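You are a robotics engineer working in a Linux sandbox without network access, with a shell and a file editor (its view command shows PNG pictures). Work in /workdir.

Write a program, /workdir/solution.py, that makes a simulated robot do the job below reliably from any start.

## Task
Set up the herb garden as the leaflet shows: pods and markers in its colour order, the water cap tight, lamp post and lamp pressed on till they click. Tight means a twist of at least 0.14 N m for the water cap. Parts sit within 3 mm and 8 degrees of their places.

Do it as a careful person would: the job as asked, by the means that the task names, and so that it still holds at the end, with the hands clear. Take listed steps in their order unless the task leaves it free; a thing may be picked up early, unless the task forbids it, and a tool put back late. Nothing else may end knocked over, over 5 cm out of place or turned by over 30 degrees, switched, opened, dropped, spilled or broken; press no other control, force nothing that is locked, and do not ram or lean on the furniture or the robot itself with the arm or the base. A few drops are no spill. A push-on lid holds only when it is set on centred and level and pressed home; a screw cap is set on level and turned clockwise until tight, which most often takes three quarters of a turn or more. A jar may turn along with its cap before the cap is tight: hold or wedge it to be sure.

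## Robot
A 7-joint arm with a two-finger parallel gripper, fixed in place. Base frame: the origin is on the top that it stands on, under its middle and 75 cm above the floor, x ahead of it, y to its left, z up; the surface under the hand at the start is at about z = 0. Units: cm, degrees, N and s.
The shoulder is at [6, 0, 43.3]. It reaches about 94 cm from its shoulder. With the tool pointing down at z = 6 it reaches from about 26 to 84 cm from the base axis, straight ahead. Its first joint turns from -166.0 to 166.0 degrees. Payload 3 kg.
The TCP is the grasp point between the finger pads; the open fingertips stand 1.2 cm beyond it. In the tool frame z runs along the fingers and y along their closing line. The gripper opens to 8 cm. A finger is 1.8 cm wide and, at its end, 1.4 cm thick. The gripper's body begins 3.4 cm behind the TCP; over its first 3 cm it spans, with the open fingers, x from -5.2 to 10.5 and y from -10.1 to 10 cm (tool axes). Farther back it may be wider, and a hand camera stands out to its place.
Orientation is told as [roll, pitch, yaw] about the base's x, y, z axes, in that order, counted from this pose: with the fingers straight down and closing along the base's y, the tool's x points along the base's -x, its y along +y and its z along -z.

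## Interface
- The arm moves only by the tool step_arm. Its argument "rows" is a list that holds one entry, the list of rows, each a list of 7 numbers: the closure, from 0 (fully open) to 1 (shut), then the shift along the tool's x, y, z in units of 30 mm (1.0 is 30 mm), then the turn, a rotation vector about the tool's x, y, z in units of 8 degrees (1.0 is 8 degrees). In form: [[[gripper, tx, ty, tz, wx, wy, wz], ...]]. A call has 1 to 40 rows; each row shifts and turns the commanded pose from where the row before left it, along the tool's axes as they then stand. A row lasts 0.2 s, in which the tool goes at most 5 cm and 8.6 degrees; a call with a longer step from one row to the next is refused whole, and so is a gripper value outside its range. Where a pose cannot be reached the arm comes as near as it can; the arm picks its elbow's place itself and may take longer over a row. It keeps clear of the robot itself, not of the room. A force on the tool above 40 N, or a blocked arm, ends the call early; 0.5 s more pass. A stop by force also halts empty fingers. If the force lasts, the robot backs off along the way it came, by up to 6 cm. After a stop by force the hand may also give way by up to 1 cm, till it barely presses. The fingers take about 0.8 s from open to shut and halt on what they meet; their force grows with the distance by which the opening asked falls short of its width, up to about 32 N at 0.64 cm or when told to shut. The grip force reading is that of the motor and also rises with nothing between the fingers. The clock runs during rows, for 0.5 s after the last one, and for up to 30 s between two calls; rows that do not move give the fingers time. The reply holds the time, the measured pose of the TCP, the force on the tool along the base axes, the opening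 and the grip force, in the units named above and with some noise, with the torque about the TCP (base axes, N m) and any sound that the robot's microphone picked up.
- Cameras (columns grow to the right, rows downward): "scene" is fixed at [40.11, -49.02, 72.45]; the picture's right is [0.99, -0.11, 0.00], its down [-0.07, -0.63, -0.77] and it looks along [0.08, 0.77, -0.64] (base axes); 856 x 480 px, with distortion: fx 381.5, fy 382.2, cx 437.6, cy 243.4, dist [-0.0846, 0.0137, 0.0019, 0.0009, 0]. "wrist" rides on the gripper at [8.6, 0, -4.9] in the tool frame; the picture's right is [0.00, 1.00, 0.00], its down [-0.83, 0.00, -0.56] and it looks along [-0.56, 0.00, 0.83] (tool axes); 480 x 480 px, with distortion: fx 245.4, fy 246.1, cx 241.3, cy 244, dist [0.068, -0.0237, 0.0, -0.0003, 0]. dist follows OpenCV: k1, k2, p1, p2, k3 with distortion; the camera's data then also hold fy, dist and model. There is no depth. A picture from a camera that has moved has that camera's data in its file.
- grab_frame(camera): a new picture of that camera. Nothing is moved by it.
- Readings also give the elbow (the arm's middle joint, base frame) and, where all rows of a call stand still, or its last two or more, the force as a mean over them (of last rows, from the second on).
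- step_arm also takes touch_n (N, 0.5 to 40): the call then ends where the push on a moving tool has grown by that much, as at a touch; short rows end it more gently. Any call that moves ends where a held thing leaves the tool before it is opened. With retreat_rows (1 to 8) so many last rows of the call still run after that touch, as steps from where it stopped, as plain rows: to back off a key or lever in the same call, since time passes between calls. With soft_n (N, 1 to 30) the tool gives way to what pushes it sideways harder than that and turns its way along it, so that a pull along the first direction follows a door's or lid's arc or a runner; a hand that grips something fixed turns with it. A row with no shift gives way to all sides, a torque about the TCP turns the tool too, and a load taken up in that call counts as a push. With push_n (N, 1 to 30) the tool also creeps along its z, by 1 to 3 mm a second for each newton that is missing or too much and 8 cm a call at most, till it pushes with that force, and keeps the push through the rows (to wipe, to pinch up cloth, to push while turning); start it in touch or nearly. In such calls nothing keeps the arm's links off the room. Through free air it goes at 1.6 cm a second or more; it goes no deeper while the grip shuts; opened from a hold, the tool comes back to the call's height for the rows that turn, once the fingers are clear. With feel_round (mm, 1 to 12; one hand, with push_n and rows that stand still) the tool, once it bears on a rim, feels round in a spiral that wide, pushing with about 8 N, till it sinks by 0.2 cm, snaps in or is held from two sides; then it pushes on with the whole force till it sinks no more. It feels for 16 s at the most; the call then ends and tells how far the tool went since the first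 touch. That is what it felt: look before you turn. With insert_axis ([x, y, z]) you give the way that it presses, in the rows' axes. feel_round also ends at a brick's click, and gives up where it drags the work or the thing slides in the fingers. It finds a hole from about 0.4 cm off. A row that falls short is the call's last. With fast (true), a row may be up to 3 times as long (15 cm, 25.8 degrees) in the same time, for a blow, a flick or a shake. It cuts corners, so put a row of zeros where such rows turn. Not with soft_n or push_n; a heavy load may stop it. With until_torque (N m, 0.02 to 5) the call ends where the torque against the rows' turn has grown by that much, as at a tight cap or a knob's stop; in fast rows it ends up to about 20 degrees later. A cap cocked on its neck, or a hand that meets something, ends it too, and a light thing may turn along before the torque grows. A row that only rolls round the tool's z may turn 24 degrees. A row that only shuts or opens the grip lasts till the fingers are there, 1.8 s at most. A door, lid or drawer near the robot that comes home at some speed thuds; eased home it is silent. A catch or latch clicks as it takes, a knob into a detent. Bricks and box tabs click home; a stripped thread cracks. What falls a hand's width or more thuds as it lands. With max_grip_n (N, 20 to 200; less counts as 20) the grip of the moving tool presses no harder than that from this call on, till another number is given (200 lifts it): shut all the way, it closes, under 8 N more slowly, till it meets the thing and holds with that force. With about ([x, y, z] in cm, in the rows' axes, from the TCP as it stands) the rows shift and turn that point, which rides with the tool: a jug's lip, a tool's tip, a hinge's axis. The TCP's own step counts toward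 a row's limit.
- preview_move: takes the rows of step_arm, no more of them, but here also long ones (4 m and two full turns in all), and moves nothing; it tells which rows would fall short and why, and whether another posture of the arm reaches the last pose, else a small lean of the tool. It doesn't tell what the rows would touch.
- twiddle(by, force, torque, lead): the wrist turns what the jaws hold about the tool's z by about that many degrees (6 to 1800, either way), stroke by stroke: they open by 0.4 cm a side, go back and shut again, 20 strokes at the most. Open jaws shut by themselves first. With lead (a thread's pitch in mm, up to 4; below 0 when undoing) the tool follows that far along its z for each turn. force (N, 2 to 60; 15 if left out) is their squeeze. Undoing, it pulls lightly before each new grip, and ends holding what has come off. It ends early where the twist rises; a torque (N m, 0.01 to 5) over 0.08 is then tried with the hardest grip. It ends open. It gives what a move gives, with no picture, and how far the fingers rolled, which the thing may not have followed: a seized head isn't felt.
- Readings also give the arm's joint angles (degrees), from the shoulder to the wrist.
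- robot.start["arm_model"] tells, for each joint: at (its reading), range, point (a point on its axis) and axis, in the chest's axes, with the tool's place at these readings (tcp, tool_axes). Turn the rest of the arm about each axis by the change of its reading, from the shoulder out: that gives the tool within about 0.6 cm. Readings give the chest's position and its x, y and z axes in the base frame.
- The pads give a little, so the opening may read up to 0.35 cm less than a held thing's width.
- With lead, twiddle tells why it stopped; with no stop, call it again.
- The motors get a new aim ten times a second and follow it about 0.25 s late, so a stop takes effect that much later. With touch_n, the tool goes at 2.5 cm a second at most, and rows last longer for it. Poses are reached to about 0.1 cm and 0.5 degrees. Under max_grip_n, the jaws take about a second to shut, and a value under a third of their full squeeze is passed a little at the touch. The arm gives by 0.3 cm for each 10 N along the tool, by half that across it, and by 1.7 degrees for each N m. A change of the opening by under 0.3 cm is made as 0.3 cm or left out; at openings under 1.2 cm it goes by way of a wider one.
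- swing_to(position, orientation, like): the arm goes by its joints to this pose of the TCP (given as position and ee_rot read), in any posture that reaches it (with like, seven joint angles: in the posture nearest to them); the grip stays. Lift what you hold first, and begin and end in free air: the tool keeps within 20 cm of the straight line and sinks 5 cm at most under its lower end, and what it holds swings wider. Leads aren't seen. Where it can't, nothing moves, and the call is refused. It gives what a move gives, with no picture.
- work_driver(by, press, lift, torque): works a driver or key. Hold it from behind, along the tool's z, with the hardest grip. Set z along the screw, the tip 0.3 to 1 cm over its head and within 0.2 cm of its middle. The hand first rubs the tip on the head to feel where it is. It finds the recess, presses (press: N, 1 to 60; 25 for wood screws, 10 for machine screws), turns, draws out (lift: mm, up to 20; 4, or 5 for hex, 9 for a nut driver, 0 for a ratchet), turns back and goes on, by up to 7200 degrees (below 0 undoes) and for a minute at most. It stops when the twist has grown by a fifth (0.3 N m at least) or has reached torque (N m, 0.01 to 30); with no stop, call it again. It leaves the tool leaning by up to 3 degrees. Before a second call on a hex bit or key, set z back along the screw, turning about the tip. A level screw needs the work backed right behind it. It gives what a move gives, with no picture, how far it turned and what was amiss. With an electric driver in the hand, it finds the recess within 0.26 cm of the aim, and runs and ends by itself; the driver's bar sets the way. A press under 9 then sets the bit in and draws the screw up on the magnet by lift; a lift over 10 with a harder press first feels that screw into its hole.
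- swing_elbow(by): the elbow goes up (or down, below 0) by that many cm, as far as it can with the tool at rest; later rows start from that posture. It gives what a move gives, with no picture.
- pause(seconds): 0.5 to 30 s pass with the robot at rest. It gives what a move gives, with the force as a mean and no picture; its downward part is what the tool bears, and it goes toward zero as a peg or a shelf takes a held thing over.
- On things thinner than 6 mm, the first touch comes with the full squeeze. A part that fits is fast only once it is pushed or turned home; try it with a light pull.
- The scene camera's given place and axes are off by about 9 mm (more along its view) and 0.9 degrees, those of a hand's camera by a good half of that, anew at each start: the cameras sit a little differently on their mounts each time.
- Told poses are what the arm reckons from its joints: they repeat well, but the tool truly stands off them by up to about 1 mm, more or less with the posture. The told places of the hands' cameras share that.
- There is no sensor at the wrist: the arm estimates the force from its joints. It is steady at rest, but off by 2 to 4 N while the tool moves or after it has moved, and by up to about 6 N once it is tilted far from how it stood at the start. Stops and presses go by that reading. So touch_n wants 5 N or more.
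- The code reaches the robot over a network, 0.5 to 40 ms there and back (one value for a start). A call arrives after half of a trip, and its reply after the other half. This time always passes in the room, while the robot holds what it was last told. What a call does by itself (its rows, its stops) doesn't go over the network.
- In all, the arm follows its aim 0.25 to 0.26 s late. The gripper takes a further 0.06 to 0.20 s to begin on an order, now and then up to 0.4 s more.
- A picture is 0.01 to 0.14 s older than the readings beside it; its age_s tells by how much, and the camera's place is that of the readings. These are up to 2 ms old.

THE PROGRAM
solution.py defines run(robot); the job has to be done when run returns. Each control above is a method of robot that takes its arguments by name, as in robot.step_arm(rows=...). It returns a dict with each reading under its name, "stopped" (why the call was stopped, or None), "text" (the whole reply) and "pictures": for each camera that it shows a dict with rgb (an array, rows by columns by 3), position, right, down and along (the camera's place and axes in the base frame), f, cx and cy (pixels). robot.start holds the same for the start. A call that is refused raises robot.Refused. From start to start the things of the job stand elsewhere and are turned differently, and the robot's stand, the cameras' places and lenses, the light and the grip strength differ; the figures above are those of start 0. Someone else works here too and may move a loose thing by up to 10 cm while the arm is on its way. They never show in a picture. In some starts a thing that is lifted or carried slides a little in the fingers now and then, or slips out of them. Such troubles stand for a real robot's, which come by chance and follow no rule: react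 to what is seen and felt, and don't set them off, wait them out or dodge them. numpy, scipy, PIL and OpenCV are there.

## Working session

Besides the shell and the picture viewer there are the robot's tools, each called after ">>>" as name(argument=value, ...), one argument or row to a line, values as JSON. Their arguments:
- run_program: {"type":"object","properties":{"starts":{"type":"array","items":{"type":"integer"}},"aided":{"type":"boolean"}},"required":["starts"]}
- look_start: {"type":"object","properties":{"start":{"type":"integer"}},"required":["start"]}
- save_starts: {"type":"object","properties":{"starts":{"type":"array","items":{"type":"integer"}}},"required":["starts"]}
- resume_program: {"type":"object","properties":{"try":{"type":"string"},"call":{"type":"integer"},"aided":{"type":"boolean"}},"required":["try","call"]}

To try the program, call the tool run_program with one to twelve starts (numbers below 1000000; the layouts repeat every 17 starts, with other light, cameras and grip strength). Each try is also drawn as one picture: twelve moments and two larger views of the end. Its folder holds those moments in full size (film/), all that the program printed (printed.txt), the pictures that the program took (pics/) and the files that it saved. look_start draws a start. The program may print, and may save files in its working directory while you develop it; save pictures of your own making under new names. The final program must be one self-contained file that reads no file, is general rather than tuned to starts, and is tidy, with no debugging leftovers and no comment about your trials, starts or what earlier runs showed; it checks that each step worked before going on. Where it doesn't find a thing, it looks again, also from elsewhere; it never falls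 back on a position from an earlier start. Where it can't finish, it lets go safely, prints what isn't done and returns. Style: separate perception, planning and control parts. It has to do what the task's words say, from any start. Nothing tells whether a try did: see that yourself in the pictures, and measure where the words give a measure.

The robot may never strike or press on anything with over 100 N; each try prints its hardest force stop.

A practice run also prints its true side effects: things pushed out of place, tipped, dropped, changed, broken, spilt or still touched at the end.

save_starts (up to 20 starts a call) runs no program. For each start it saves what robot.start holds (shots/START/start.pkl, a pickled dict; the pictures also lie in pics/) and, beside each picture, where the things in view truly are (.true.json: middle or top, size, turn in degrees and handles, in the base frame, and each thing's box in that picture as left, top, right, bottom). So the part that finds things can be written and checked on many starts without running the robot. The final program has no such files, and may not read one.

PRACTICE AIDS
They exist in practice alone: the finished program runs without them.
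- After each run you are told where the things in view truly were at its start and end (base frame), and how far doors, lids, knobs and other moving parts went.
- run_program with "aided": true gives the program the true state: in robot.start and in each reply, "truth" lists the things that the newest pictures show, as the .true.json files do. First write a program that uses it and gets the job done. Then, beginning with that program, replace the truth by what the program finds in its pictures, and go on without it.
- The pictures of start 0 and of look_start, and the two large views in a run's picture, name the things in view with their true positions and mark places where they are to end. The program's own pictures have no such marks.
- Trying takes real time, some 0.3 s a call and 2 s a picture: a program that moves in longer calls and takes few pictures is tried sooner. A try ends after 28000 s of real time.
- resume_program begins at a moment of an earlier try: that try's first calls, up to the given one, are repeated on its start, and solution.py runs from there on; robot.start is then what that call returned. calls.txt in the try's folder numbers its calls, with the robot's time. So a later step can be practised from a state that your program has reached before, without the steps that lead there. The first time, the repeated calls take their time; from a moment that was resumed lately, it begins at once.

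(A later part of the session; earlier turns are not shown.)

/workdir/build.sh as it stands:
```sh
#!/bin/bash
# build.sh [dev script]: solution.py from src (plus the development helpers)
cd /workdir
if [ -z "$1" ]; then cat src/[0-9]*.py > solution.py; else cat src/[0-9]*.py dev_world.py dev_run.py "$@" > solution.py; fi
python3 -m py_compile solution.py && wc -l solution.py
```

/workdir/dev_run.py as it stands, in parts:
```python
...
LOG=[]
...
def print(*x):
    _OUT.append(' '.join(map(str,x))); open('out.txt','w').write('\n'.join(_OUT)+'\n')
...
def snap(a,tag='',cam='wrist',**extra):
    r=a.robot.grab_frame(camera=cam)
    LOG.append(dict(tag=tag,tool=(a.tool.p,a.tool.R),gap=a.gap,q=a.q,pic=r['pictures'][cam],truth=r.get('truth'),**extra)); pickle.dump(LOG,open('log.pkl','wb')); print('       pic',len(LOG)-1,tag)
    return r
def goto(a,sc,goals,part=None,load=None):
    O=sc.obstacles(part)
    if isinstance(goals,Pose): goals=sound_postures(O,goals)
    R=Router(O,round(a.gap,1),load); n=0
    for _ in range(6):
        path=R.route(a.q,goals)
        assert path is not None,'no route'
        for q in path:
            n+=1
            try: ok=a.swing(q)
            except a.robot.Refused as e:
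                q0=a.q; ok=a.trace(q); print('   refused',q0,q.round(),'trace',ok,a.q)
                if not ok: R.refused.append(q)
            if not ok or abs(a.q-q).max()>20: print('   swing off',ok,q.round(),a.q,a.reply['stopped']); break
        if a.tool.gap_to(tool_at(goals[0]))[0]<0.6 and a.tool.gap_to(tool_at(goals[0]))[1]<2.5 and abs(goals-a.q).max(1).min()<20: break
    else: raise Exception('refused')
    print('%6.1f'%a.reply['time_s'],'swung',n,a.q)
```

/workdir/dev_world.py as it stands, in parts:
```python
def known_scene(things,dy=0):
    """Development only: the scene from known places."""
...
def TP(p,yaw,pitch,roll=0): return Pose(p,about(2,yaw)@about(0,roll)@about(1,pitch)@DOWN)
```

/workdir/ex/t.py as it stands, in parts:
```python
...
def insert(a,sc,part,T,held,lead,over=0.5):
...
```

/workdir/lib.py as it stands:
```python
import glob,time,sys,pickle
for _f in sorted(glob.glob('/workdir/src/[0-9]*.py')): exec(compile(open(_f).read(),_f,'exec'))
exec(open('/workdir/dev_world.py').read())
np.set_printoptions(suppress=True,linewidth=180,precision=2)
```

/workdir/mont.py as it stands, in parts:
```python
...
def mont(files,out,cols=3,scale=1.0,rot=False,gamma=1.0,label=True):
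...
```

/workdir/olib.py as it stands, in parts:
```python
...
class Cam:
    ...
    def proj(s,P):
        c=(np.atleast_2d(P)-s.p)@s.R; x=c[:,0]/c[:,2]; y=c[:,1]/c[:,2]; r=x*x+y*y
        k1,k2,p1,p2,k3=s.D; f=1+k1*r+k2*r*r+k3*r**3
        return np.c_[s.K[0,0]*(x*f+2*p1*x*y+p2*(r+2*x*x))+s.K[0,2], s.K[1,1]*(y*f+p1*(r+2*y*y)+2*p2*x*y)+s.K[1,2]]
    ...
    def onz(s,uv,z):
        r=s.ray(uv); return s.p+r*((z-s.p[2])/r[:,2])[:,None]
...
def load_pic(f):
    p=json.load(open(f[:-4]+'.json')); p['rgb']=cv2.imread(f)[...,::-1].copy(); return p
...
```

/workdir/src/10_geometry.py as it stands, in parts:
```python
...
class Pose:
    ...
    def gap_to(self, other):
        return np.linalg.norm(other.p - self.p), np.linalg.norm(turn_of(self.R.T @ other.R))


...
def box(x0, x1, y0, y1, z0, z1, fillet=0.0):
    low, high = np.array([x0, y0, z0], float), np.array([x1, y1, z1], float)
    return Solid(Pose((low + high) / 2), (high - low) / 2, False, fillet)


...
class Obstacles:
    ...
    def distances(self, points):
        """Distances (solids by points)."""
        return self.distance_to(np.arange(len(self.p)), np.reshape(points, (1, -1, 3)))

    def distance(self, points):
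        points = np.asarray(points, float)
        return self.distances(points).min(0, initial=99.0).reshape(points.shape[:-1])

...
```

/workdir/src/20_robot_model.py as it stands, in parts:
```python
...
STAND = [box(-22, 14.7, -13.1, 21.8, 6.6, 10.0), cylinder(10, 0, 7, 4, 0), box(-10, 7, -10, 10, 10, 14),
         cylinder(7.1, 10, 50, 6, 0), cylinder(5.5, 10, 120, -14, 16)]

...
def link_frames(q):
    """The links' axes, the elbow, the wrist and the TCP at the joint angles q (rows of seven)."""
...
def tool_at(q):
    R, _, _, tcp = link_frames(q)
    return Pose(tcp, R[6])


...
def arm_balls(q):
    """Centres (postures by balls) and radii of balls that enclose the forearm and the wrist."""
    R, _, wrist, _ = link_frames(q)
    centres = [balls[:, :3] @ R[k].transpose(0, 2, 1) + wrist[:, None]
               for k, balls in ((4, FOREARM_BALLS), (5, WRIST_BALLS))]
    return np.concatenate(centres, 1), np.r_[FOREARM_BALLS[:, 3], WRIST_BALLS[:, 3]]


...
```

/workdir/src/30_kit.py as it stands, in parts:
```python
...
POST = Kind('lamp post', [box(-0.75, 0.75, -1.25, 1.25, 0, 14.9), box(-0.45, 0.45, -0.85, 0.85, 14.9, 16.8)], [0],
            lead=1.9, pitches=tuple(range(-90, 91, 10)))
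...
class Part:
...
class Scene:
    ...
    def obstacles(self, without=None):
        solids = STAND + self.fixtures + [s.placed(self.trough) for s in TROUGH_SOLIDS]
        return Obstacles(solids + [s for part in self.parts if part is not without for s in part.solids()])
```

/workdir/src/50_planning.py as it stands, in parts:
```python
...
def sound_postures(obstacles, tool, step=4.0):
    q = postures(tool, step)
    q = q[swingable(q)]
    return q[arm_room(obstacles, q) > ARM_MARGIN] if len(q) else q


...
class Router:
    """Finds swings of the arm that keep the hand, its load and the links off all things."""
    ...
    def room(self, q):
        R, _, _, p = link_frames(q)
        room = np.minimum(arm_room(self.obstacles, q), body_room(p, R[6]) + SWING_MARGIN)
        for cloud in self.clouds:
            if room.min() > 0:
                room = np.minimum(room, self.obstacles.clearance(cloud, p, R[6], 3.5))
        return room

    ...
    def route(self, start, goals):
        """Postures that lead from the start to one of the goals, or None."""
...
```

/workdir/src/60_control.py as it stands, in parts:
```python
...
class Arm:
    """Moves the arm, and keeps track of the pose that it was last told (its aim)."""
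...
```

View /workdir/tmp/m6.png

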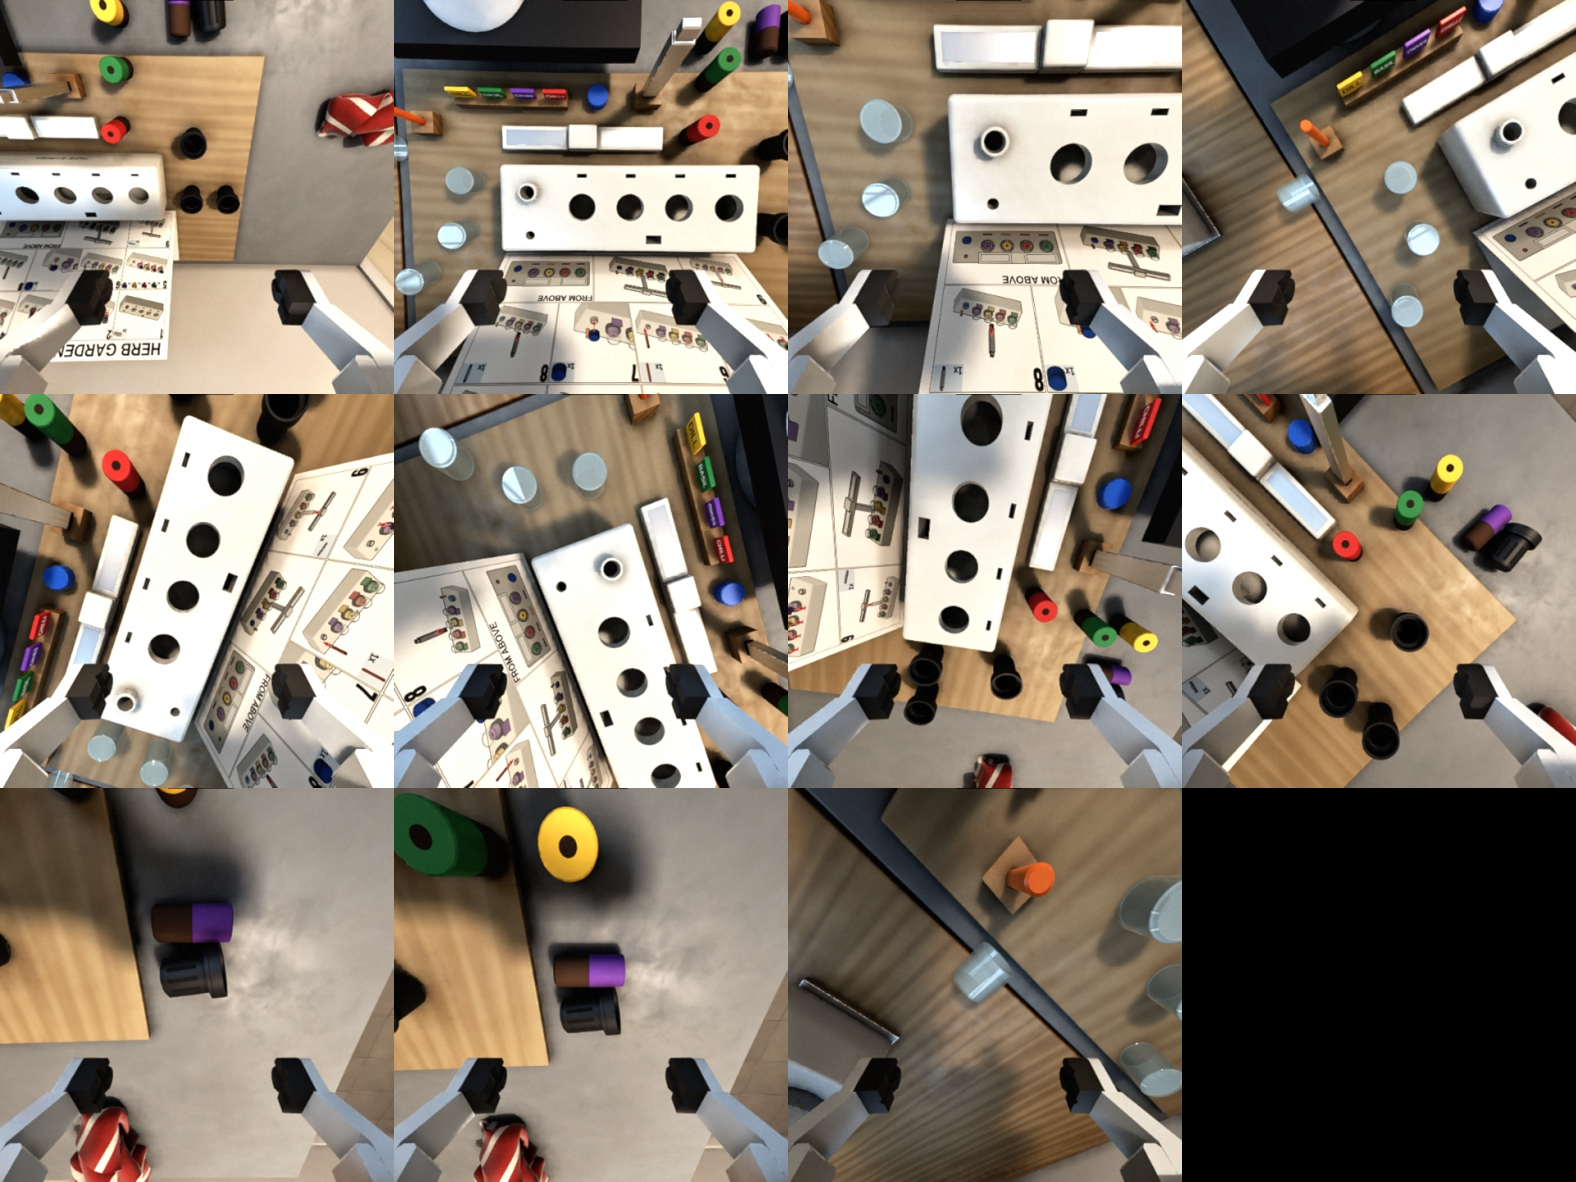

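View /workdir/tmp/m.png

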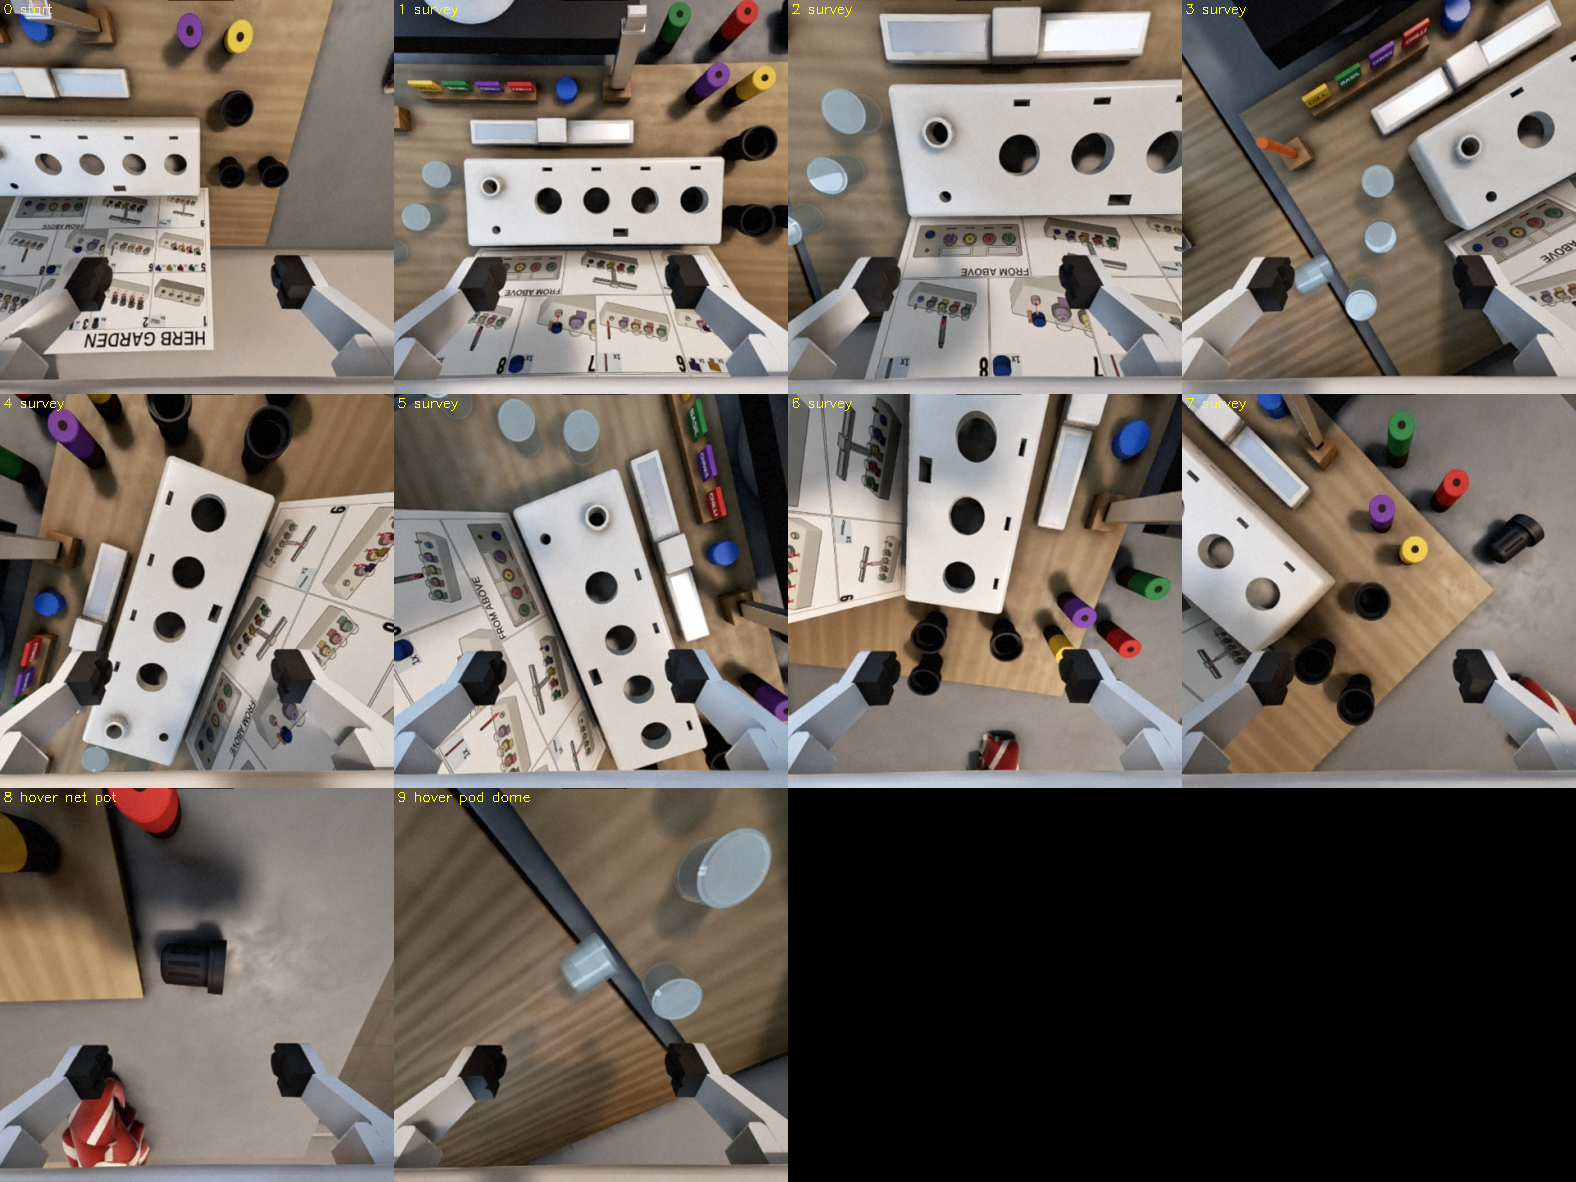

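```bash
cd /workdir; cat > tmp/r.py <<'E'
exec(open('lib.py').read())
sc=known_scene([],2.5); sc.parts=[Part(POST,Pose((17.5,y,1.2))) for y in (19.7,22,24.7)]; sc.fixtures.append(box(5,50,-30,60,0,11))
O=sc.obstacles()
for s in range(17):
    st=pickle.load(open(f'shots/{s}/start.pkl','rb')); q=np.array(st['joint angles'])
    R=Router(O,8.0); t=time.time()
    G=sound_postures(O,TP((38,15,30),0,30))
    path=R.route(q,G)
    print(s,st['position'],st['ee_rot'],q,'room %.1f'%R.room(q[None])[0],None if path is None else len(path),'%.1f'%(time.time()-t), np.array(st['chest position']), st['pictures']['scene']['position'])
E
timeout 200 python3 -c "exec(open('tmp/r.py').read())"
```

```text
0 [40.9, 36.41, 31.48] [0.0, 0.0, 0.0] [ 45.5   2.    0.7 134.9   0.   43.1  46.3] room 3.5 1 0.0 [ 0.    0.   43.31] [ 40.11 -49.02  72.45]
1 [47.47, 9.95, 31.22] [0.0, 0.0, 0.1] [ 10.6  -9.9   3.  149.5   0.8  40.4  12.9] room 3.5 1 0.0 [-0.01 -0.02 43.3 ] [ -6.03  39.05 107.5 ]
2 [21.45, 46.02, 31.28] [0.0, 0.0, 0.0] [ 71.3  -0.6   0.1 138.6   0.   42.   71.4] room 3.5 1 0.0 [-0.   -0.01 43.31] [39.29 49.29 55.69]
3 [25.47, 40.44, 29.33] [0.0, 0.0, 0.0] [ 62.4  -3.9   2.  146.2   0.2  37.7  64.2] room 3.5 1 0.0 [ 0.01  0.01 43.31] [ 39.48 -49.44  72.24]
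4 [46.88, 12.53, 30.57] [-0.1, -0.1, 0.0] [ 14.4  -8.9   2.7 149.7   0.5  39.2  16.6] room 3.5 1 0.0 [-0.01 -0.   43.3 ] [  1.15  39.25 108.55]
5 [36.76, 35.96, 38.46] [0.0, 0.0, 0.1] [ 46.4  -9.5   2.9 136.7   0.6  52.7  48.9] room 3.5 1 0.0 [ 0.    0.   43.28] [-3.27 71.41 98.09]
6 [22.57, 47.06, 38.46] [0.0, 0.0, 0.0] [ 67.2  -5.1   3.4 131.9   0.4  53.3  70.3] room 3.5 1 0.0 [-0.01 -0.02 43.31] [39.58 49.81 56.07]
7 [13.79, 49.26, 35.2] [0.0, 0.0, 0.1] [ 77.8  -2.5   3.2 134.1   0.2  48.4  80.9] room 3.5 1 0.0 [-0.01  0.01 43.3 ] [39.51 49.52 72.14]
8 [31.86, 34.12, 29.34] [0.0, -0.1, 0.1] [ 50.4  -7.1   2.4 150.    0.4  37.1  52.4] room 3.5 1 0.0 [ 0.01  0.01 43.3 ] [ 39.26 -49.42  72.35]
9 [30.05, 38.14, 33.3] [0.1, 0.0, 0.1] [ 55.3  -8.4   2.5 144.2   0.6  44.1  57.2] room 3.5 1 0.0 [-0.01 -0.   43.29] [ 39.56 -49.23  72.34]
10 [50.63, 23.9, 34.22] [0.0, 0.0, 0.1] [ 27.8  -0.4   0.3 133.2   0.   47.2  28.1] room 3.5 1 0.0 [-0.02  0.01 43.3 ] [22.44 49.73 72.1 ]
11 [29.18, 33.87, 36.35] [0.0, 0.0, 0.0] [ 53.9 -18.5   1.7 149.3   0.7  49.2  55. ] room 3.5 1 0.0 [-0.01 -0.02 43.3 ] [39.56 64.24 56.33]
12 [36.98, 30.31, 35.99] [0.1, 0.0, -0.1] [ 42.5 -14.1   1.8 145.7   0.7  48.4  43.9] room 3.5 1 0.0 [-0.   -0.01 43.29] [ 40.57 -64.1   72.55]
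13 [0.4, 48.25, 38.84] [0.1, 0.0, 0.1] [ 27.8 -19.4  66.1 133.4  21.3  56.6  80.5] room -3.3 None 0.7 [ 0.01  0.01 43.29] [-3.61 72.99 95.58]
14 [19.45, 40.6, 38.78] [0.0, 0.0, 0.1] [ 70.  -17.6   1.6 144.5   0.6  53.2  71.1] room 3.5 1 0.0 [-0.02  0.01 43.31] [39.45 49.88 72.12]
15 [26.15, 46.44, 38.14] [0.1, -0.1, -0.1] [ 63.5  -3.7   3.1 130.7   0.2  52.9  66.5] room 3.5 1 0.0 [ 0.02 -0.01 43.3 ] [39.42 64.32 56.35]
16 [4.19, 50.31, 37.29] [0.0, 0.0, 0.0] [ 74.8  -3.7  17.1 131.9   1.4  51.7  91. ] room 3.5 1 0.0 [ 0.01 -0.   43.28] [39.52 49.59 72.06]
```

View /workdir/shots/11/pics/000_scene.png

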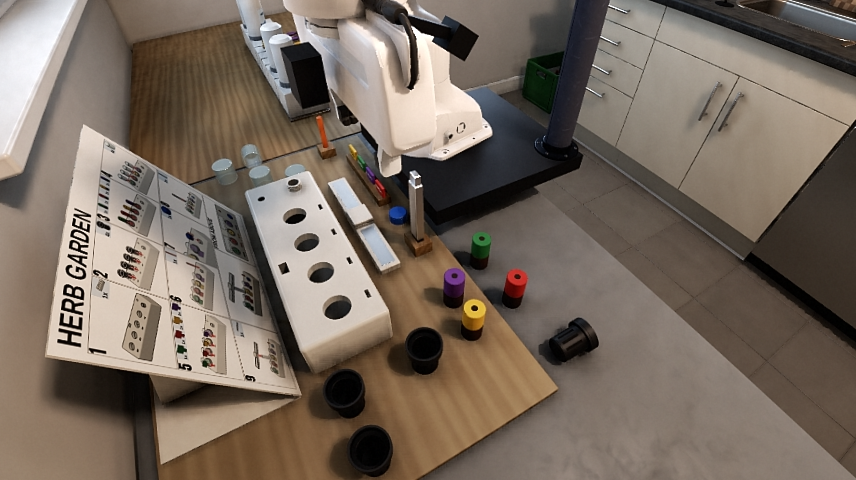

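```bash
cd /workdir; cat > tmp/r.py <<'E'
exec(open('lib.py').read())
sc=known_scene([],2.5)
O=sc.obstacles()
for s in (13,16,11,14):
    st=pickle.load(open(f'shots/{s}/start.pkl','rb')); q=np.array(st['joint angles'])[None]
    c,r=arm_balls(q); R,e,_,t=link_frames(q)
    print(s,(O.distance(c)-r).round(1),e,O.distances(e).ravel().round(1))
import olib
for s in (11,15,2,6,14):
    st=pickle.load(open(f'shots/{s}/start.pkl','rb')); c=olib.Cam(st['pictures']['scene']); print(s,c.proj(np.array([[-14,16,10],[-14,16,30]])))
st=pickle.load(open(f'shots/11/start.pkl','rb')); c=olib.Cam(st['pictures']['scene']); print(c.onz([[556,148],[535,146],[577,150]],10.3), c.onz([[546,140],[570,143]],11.5))
E
timeout 200 python3 -c "exec(open('tmp/r.py').read())"; python3 - <<'E'
import sys,cv2
sys.path.insert(0,'/workdir')
from mont import mont
mont([f'/workdir/shots/{s}/pics/000_scene.png' for s in (13,5,0,4)],'/workdir/tmp/m.png',2,0.9)
E
```

```text
13 [[-3.3 -2.3  0.7  2.   6.2 11.  14.4 15.9 20.1 24.5]] [[-4.01  3.25 74.22]] [64.2 67.2 60.2 24.5 10.7 74.2 75.  74.2 75.2 76.7 69.  82.1 73.7 73.7 75.2 72.8 74.6 72.3 74.4 72.2 74.4 72.2 70.6 74.5 64.2 62.7 76.4 75.4]
16 [[ 6.3  7.4  9.3  8.5  9.8 13.6 16.8 20.7 24.  28. ]] [[ 5.19  6.26 75.34]] [65.3 68.3 61.3 25.3 16.  75.3 74.6 73.3 73.8 76.1 59.8 75.4 71.  70.7 74.6 72.2 73.9 71.5 73.4 71.1 73.3 71.1 69.6 73.3 62.1 60.5 74.8 73.6]
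11 [[13.3 15.4 16.2 16.6 18.1 20.1 21.4 20.3 24.9 30.3]] [[ 4.5  -1.64 75.88]] [65.9 68.9 61.9 25.9 20.1 75.9 75.2 74.  76.3 75.1 60.5 76.3 71.8 71.6 74.2 71.9 74.  71.7 74.  71.7 74.4 72.  68.3 75.1 65.1 63.5 75.5 74.9]
14 [[11.3 12.2 13.7 12.4 12.8 16.3 19.3 22.7 27.  30.7]] [[ 5.2  -1.51 75.91]] [65.9 68.9 61.9 25.9 20.5 75.9 75.1 73.9 76.1 75.  59.8 75.8 71.6 71.4 74.1 71.8 73.9 71.6 73.9 71.6 74.3 71.9 68.2 74.9 64.9 63.4 75.3 74.8]
11 [[545.86 158.73]
 [567.26  63.22]]
15 [[478.85 158.66]
 [486.72  67.86]]
2 [[507.   110.64]
 [525.92   7.44]]
6 [[402.27  55.71]
 [390.78 -48.96]]
14 [[340.67 129.28]
 [315.95  51.62]]
[[-18.33  14.24  10.3 ]
 [-14.8   11.44  10.3 ]
 [-21.86  17.02  10.3 ]] [[-17.04  12.11  11.5 ]
 [-20.86  15.51  11.5 ]]
```

View /workdir/tmp/m.png

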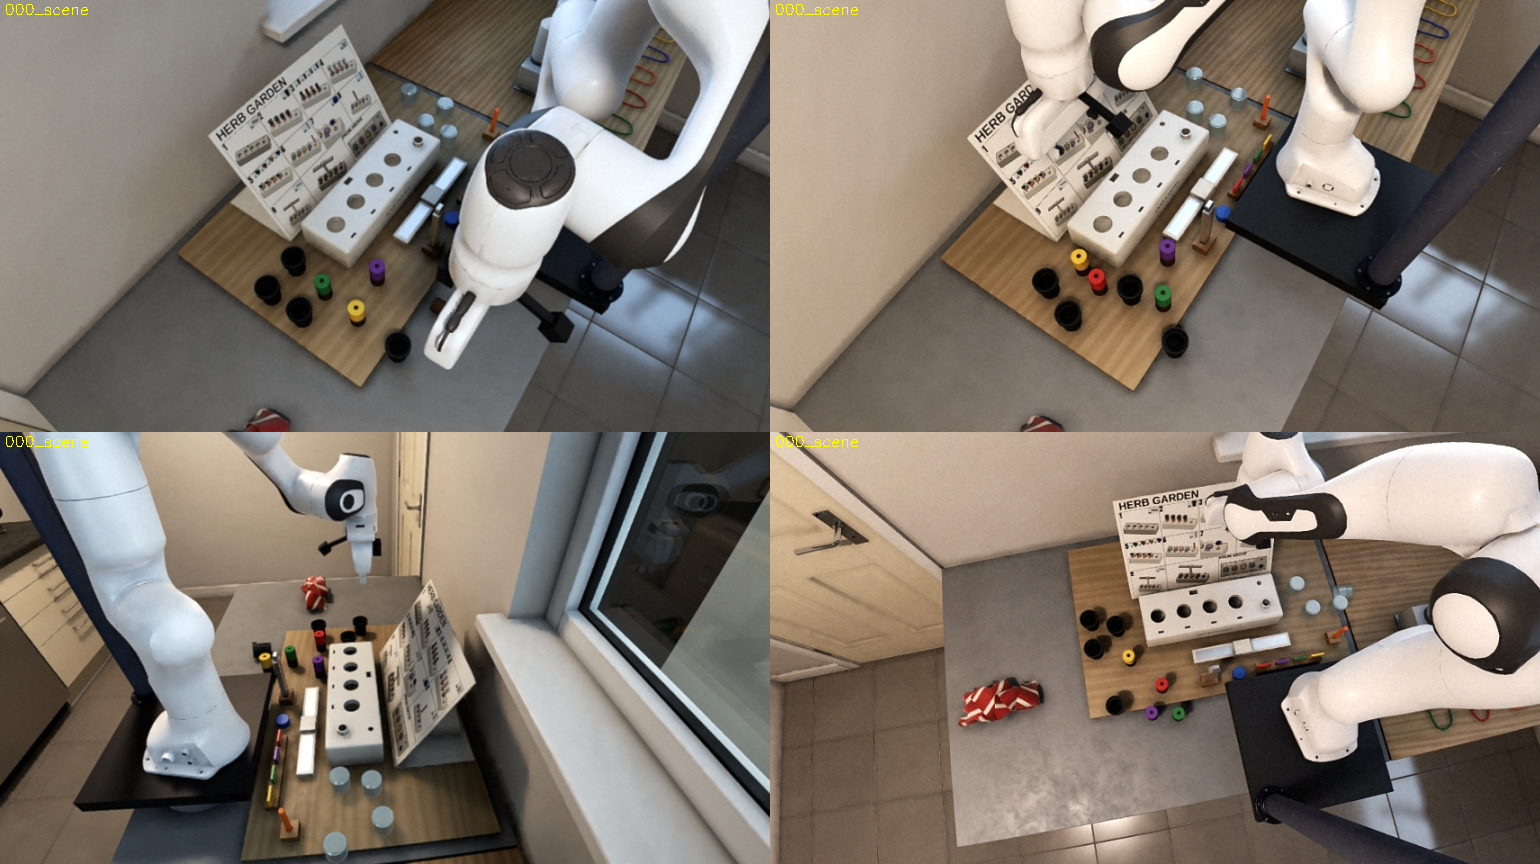

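```bash
cd /workdir; python3 - <<'E'
import sys,cv2
sys.path.insert(0,'/workdir')
from mont import mont
from olib import *
ims=[]
for s in (13,11,0,14):
    c=Cam(load_pic(f'/workdir/shots/{s}/pics/000_scene.json'.replace('.json','.png'))); im=c.rgb[...,::-1].copy()
    def line(a,b,col):
        P=np.linspace(a,b,40); P=P[((P-c.p)@c.R)[:,2]>5]
        if len(P)>1:
            q=(P-c.p)@c.R; P=P[np.hypot(q[:,0],q[:,1])/q[:,2]<1.5]
        if len(P)>1: cv2.polylines(im,[c.proj(P).round().astype(np.int32)],False,col,1)
    line((-18.5,14.5,10),(-18.5,14.5,90),(0,255,255))
    for y in (-26,-30,-40): line((0,y,0),(66,y,0),(0,255,0))
    for x in (0,20,40,60): line((x,-26,0),(x,-60,0),(0,255,0))
    line((66,-40,0),(66,90,0),(255,0,0))
    line((64,-40,25),(64,20,25),(0,0,255))
    ims.append(im)
mont(ims,'/workdir/tmp/m.png',2,0.93)
E
```

```text
(no output)
```

View /workdir/tmp/m.png

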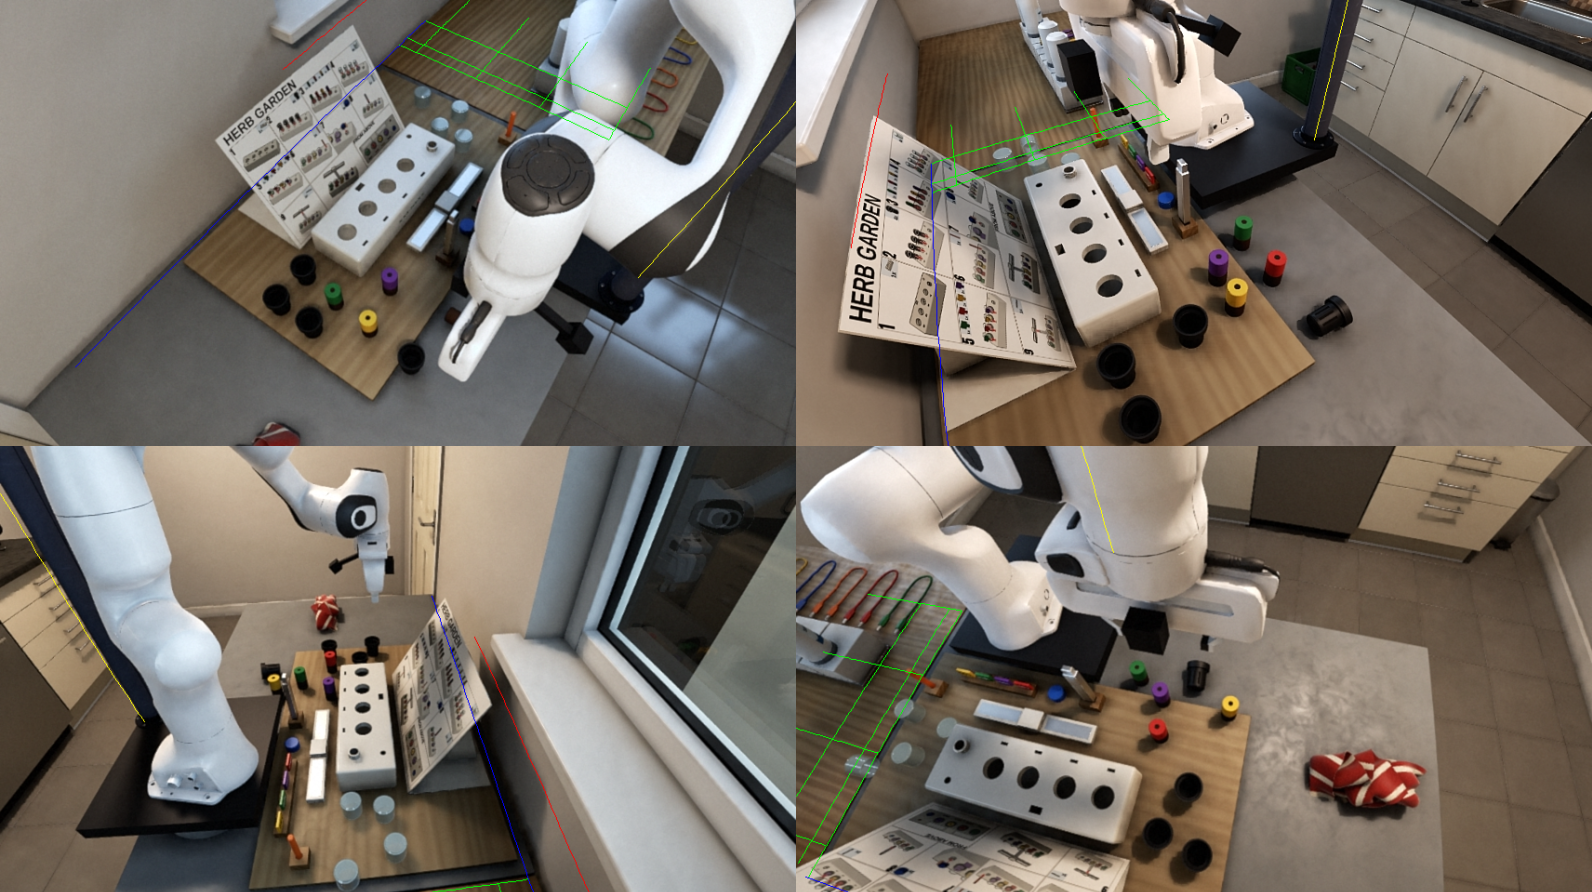

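```bash
cd /workdir; sed -i 's/cylinder(5.5, 10, 120, -14, 16)/cylinder(3.6, 10, 120, -18.5, 14.5)/' src/20_robot_model.py
python3 - <<'E'
s=open('/workdir/dev_run.py').read()
s=s.replace("if a.tool.gap_to(tool_at(goals[0]))[0]<0.6 and a.tool.gap_to(tool_at(goals[0]))[1]<2.5 and abs(goals-a.q).max(1).min()<20: break","if a.tool.gap_to(tool_at(goals[0]))[0]<0.6 and a.tool.gap_to(tool_at(goals[0]))[1]<2.5: break")
open('/workdir/dev_run.py','w').write(s)
E
cat > ex/a.py <<'E'
SURVEY=(((38,15,30),0,30),((40,5,22),0,15),((36,-12,24),-30,30),((42,-10,26),30,25),((38,20,25),-70,25),((38,10,25),70,25),((33,30,26),100,15),((28,42,25),45,30),((34,46,28),-10,25))
def run(robot):
    a=Arm(robot); sc=known_scene([],2.5); sc.parts=[Part(POST,Pose((17.5,y,1.2))) for y in (19.7,22,24.7)]; sc.fixtures.append(box(5,50,-30,60,0,9))
    LOG.append(dict(tag='start',pic=robot.start['pictures']['wrist'],truth=robot.start.get('truth'),tool=(a.tool.p,a.tool.R),gap=a.gap,q=a.q))
    seen={}
    for p,yaw,pitch in SURVEY:
        goto(a,sc,TP(p,yaw,pitch)); r=snap(a,'survey')
        for t in r.get('truth') or []:
            if t.get('tilt',0)>45: seen[tuple(np.round(t['centre']))]=t
    for c in list(seen)[:3]:
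        az=np.degrees(np.arctan2(c[1],c[0]-6))
        for yaw,pitch,z in ((az,5,14.5),(az+40,25,16)):
            try: goto(a,sc,TP((c[0],c[1],z),yaw,pitch)); snap(a,'hover '+seen[c]['name'])
            except Exception as e: print(e)
E
cat > tmp/r.py <<'E'
exec(open('lib.py').read()); exec(open('ex/a.py').read())
sc=known_scene([],2.5); sc.parts=[Part(POST,Pose((17.5,y,1.2))) for y in (19.7,22,24.7)]; sc.fixtures.append(box(5,50,-30,60,0,9))
O=sc.obstacles()
for s in (13,16,0):
    st=pickle.load(open(f'shots/{s}/start.pkl','rb')); q=np.array(st['joint angles'])
    for p,yaw,pitch in SURVEY:
        R=Router(O,8.0); G=sound_postures(O,TP(p,yaw,pitch)); r=R.room(q[None])[0]; path=R.route(q,G); print(s,round(r,1),len(G),path and len(path),path and path[-1].round()); q=path[-1]
E
timeout 200 python3 -c "exec(open('tmp/r.py').read())"; ./build.sh ex/t.py ex/a.py
```

```text
13 2.5 48 1 [ -8.  -5.  29. 143.  13.  71.  12.]
13 3.5 48 1 [-16.  -2.  24. 156.   5.  41.   4.]
13 3.5 49 1 [ -2.  -0. -22. 149.   4.  61.   4.]
13 3.5 47 1 [ 45.  -3. -54. 147. -21.  56. -24.]
13 3.5 34 1 [ 57.  -8. -31. 159.  41.  32.  60.]
13 3.5 46 1 [ 60.  -8. -37. 155. -28.  53. -24.]
13 3.5 38 1 [ 59.  -2.  -8. 148. -16.  45. -36.]
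13 3.5 28 1 [ 68.  19.  -9. 119.  11.  71.   8.]
13 3.5 25 1 [ 62.  17. -10. 119.  29.  60.  44.]
16 3.5 48 1 [ 47.  -5. -26. 143.   8.  70.  16.]
16 3.5 48 1 [ 54.  -3. -47. 156.  -1.  41.   8.]
16 3.5 49 1 [ 64.  -9. -89. 149.  -6.  61.  12.]
16 3.5 47 1 [ 69.  -7. -79. 147. -26.  58. -20.]
16 3.5 34 1 [ 73. -11. -48. 160.  36.  30.  64.]
16 3.5 46 1 [ 60.  -8. -37. 155. -28.  53. -24.]
16 3.5 38 1 [ 59.  -2.  -8. 148. -16.  45. -36.]
16 3.5 28 1 [ 68.  19.  -9. 119.  11.  71.   8.]
16 3.5 25 1 [ 62.  17. -10. 119.  29.  60.  44.]
0 3.5 48 1 [ 47.  -5. -26. 143.   8.  70.  16.]
0 3.5 48 1 [ 54.  -3. -47. 156.  -1.  41.   8.]
0 3.5 49 1 [ 64.  -9. -89. 149.  -6.  61.  12.]
0 3.5 47 1 [ 69.  -7. -79. 147. -26.  58. -20.]
0 3.5 34 1 [ 73. -11. -48. 160.  36.  30.  64.]
0 3.5 46 1 [ 60.  -8. -37. 155. -28.  53. -24.]
0 3.5 38 1 [ 59.  -2.  -8. 148. -16.  45. -36.]
0 3.5 28 1 [ 68.  19.  -9. 119.  11.  71.   8.]
0 3.5 25 1 [ 62.  17. -10. 119.  29.  60.  44.]
1013 solution.py
```

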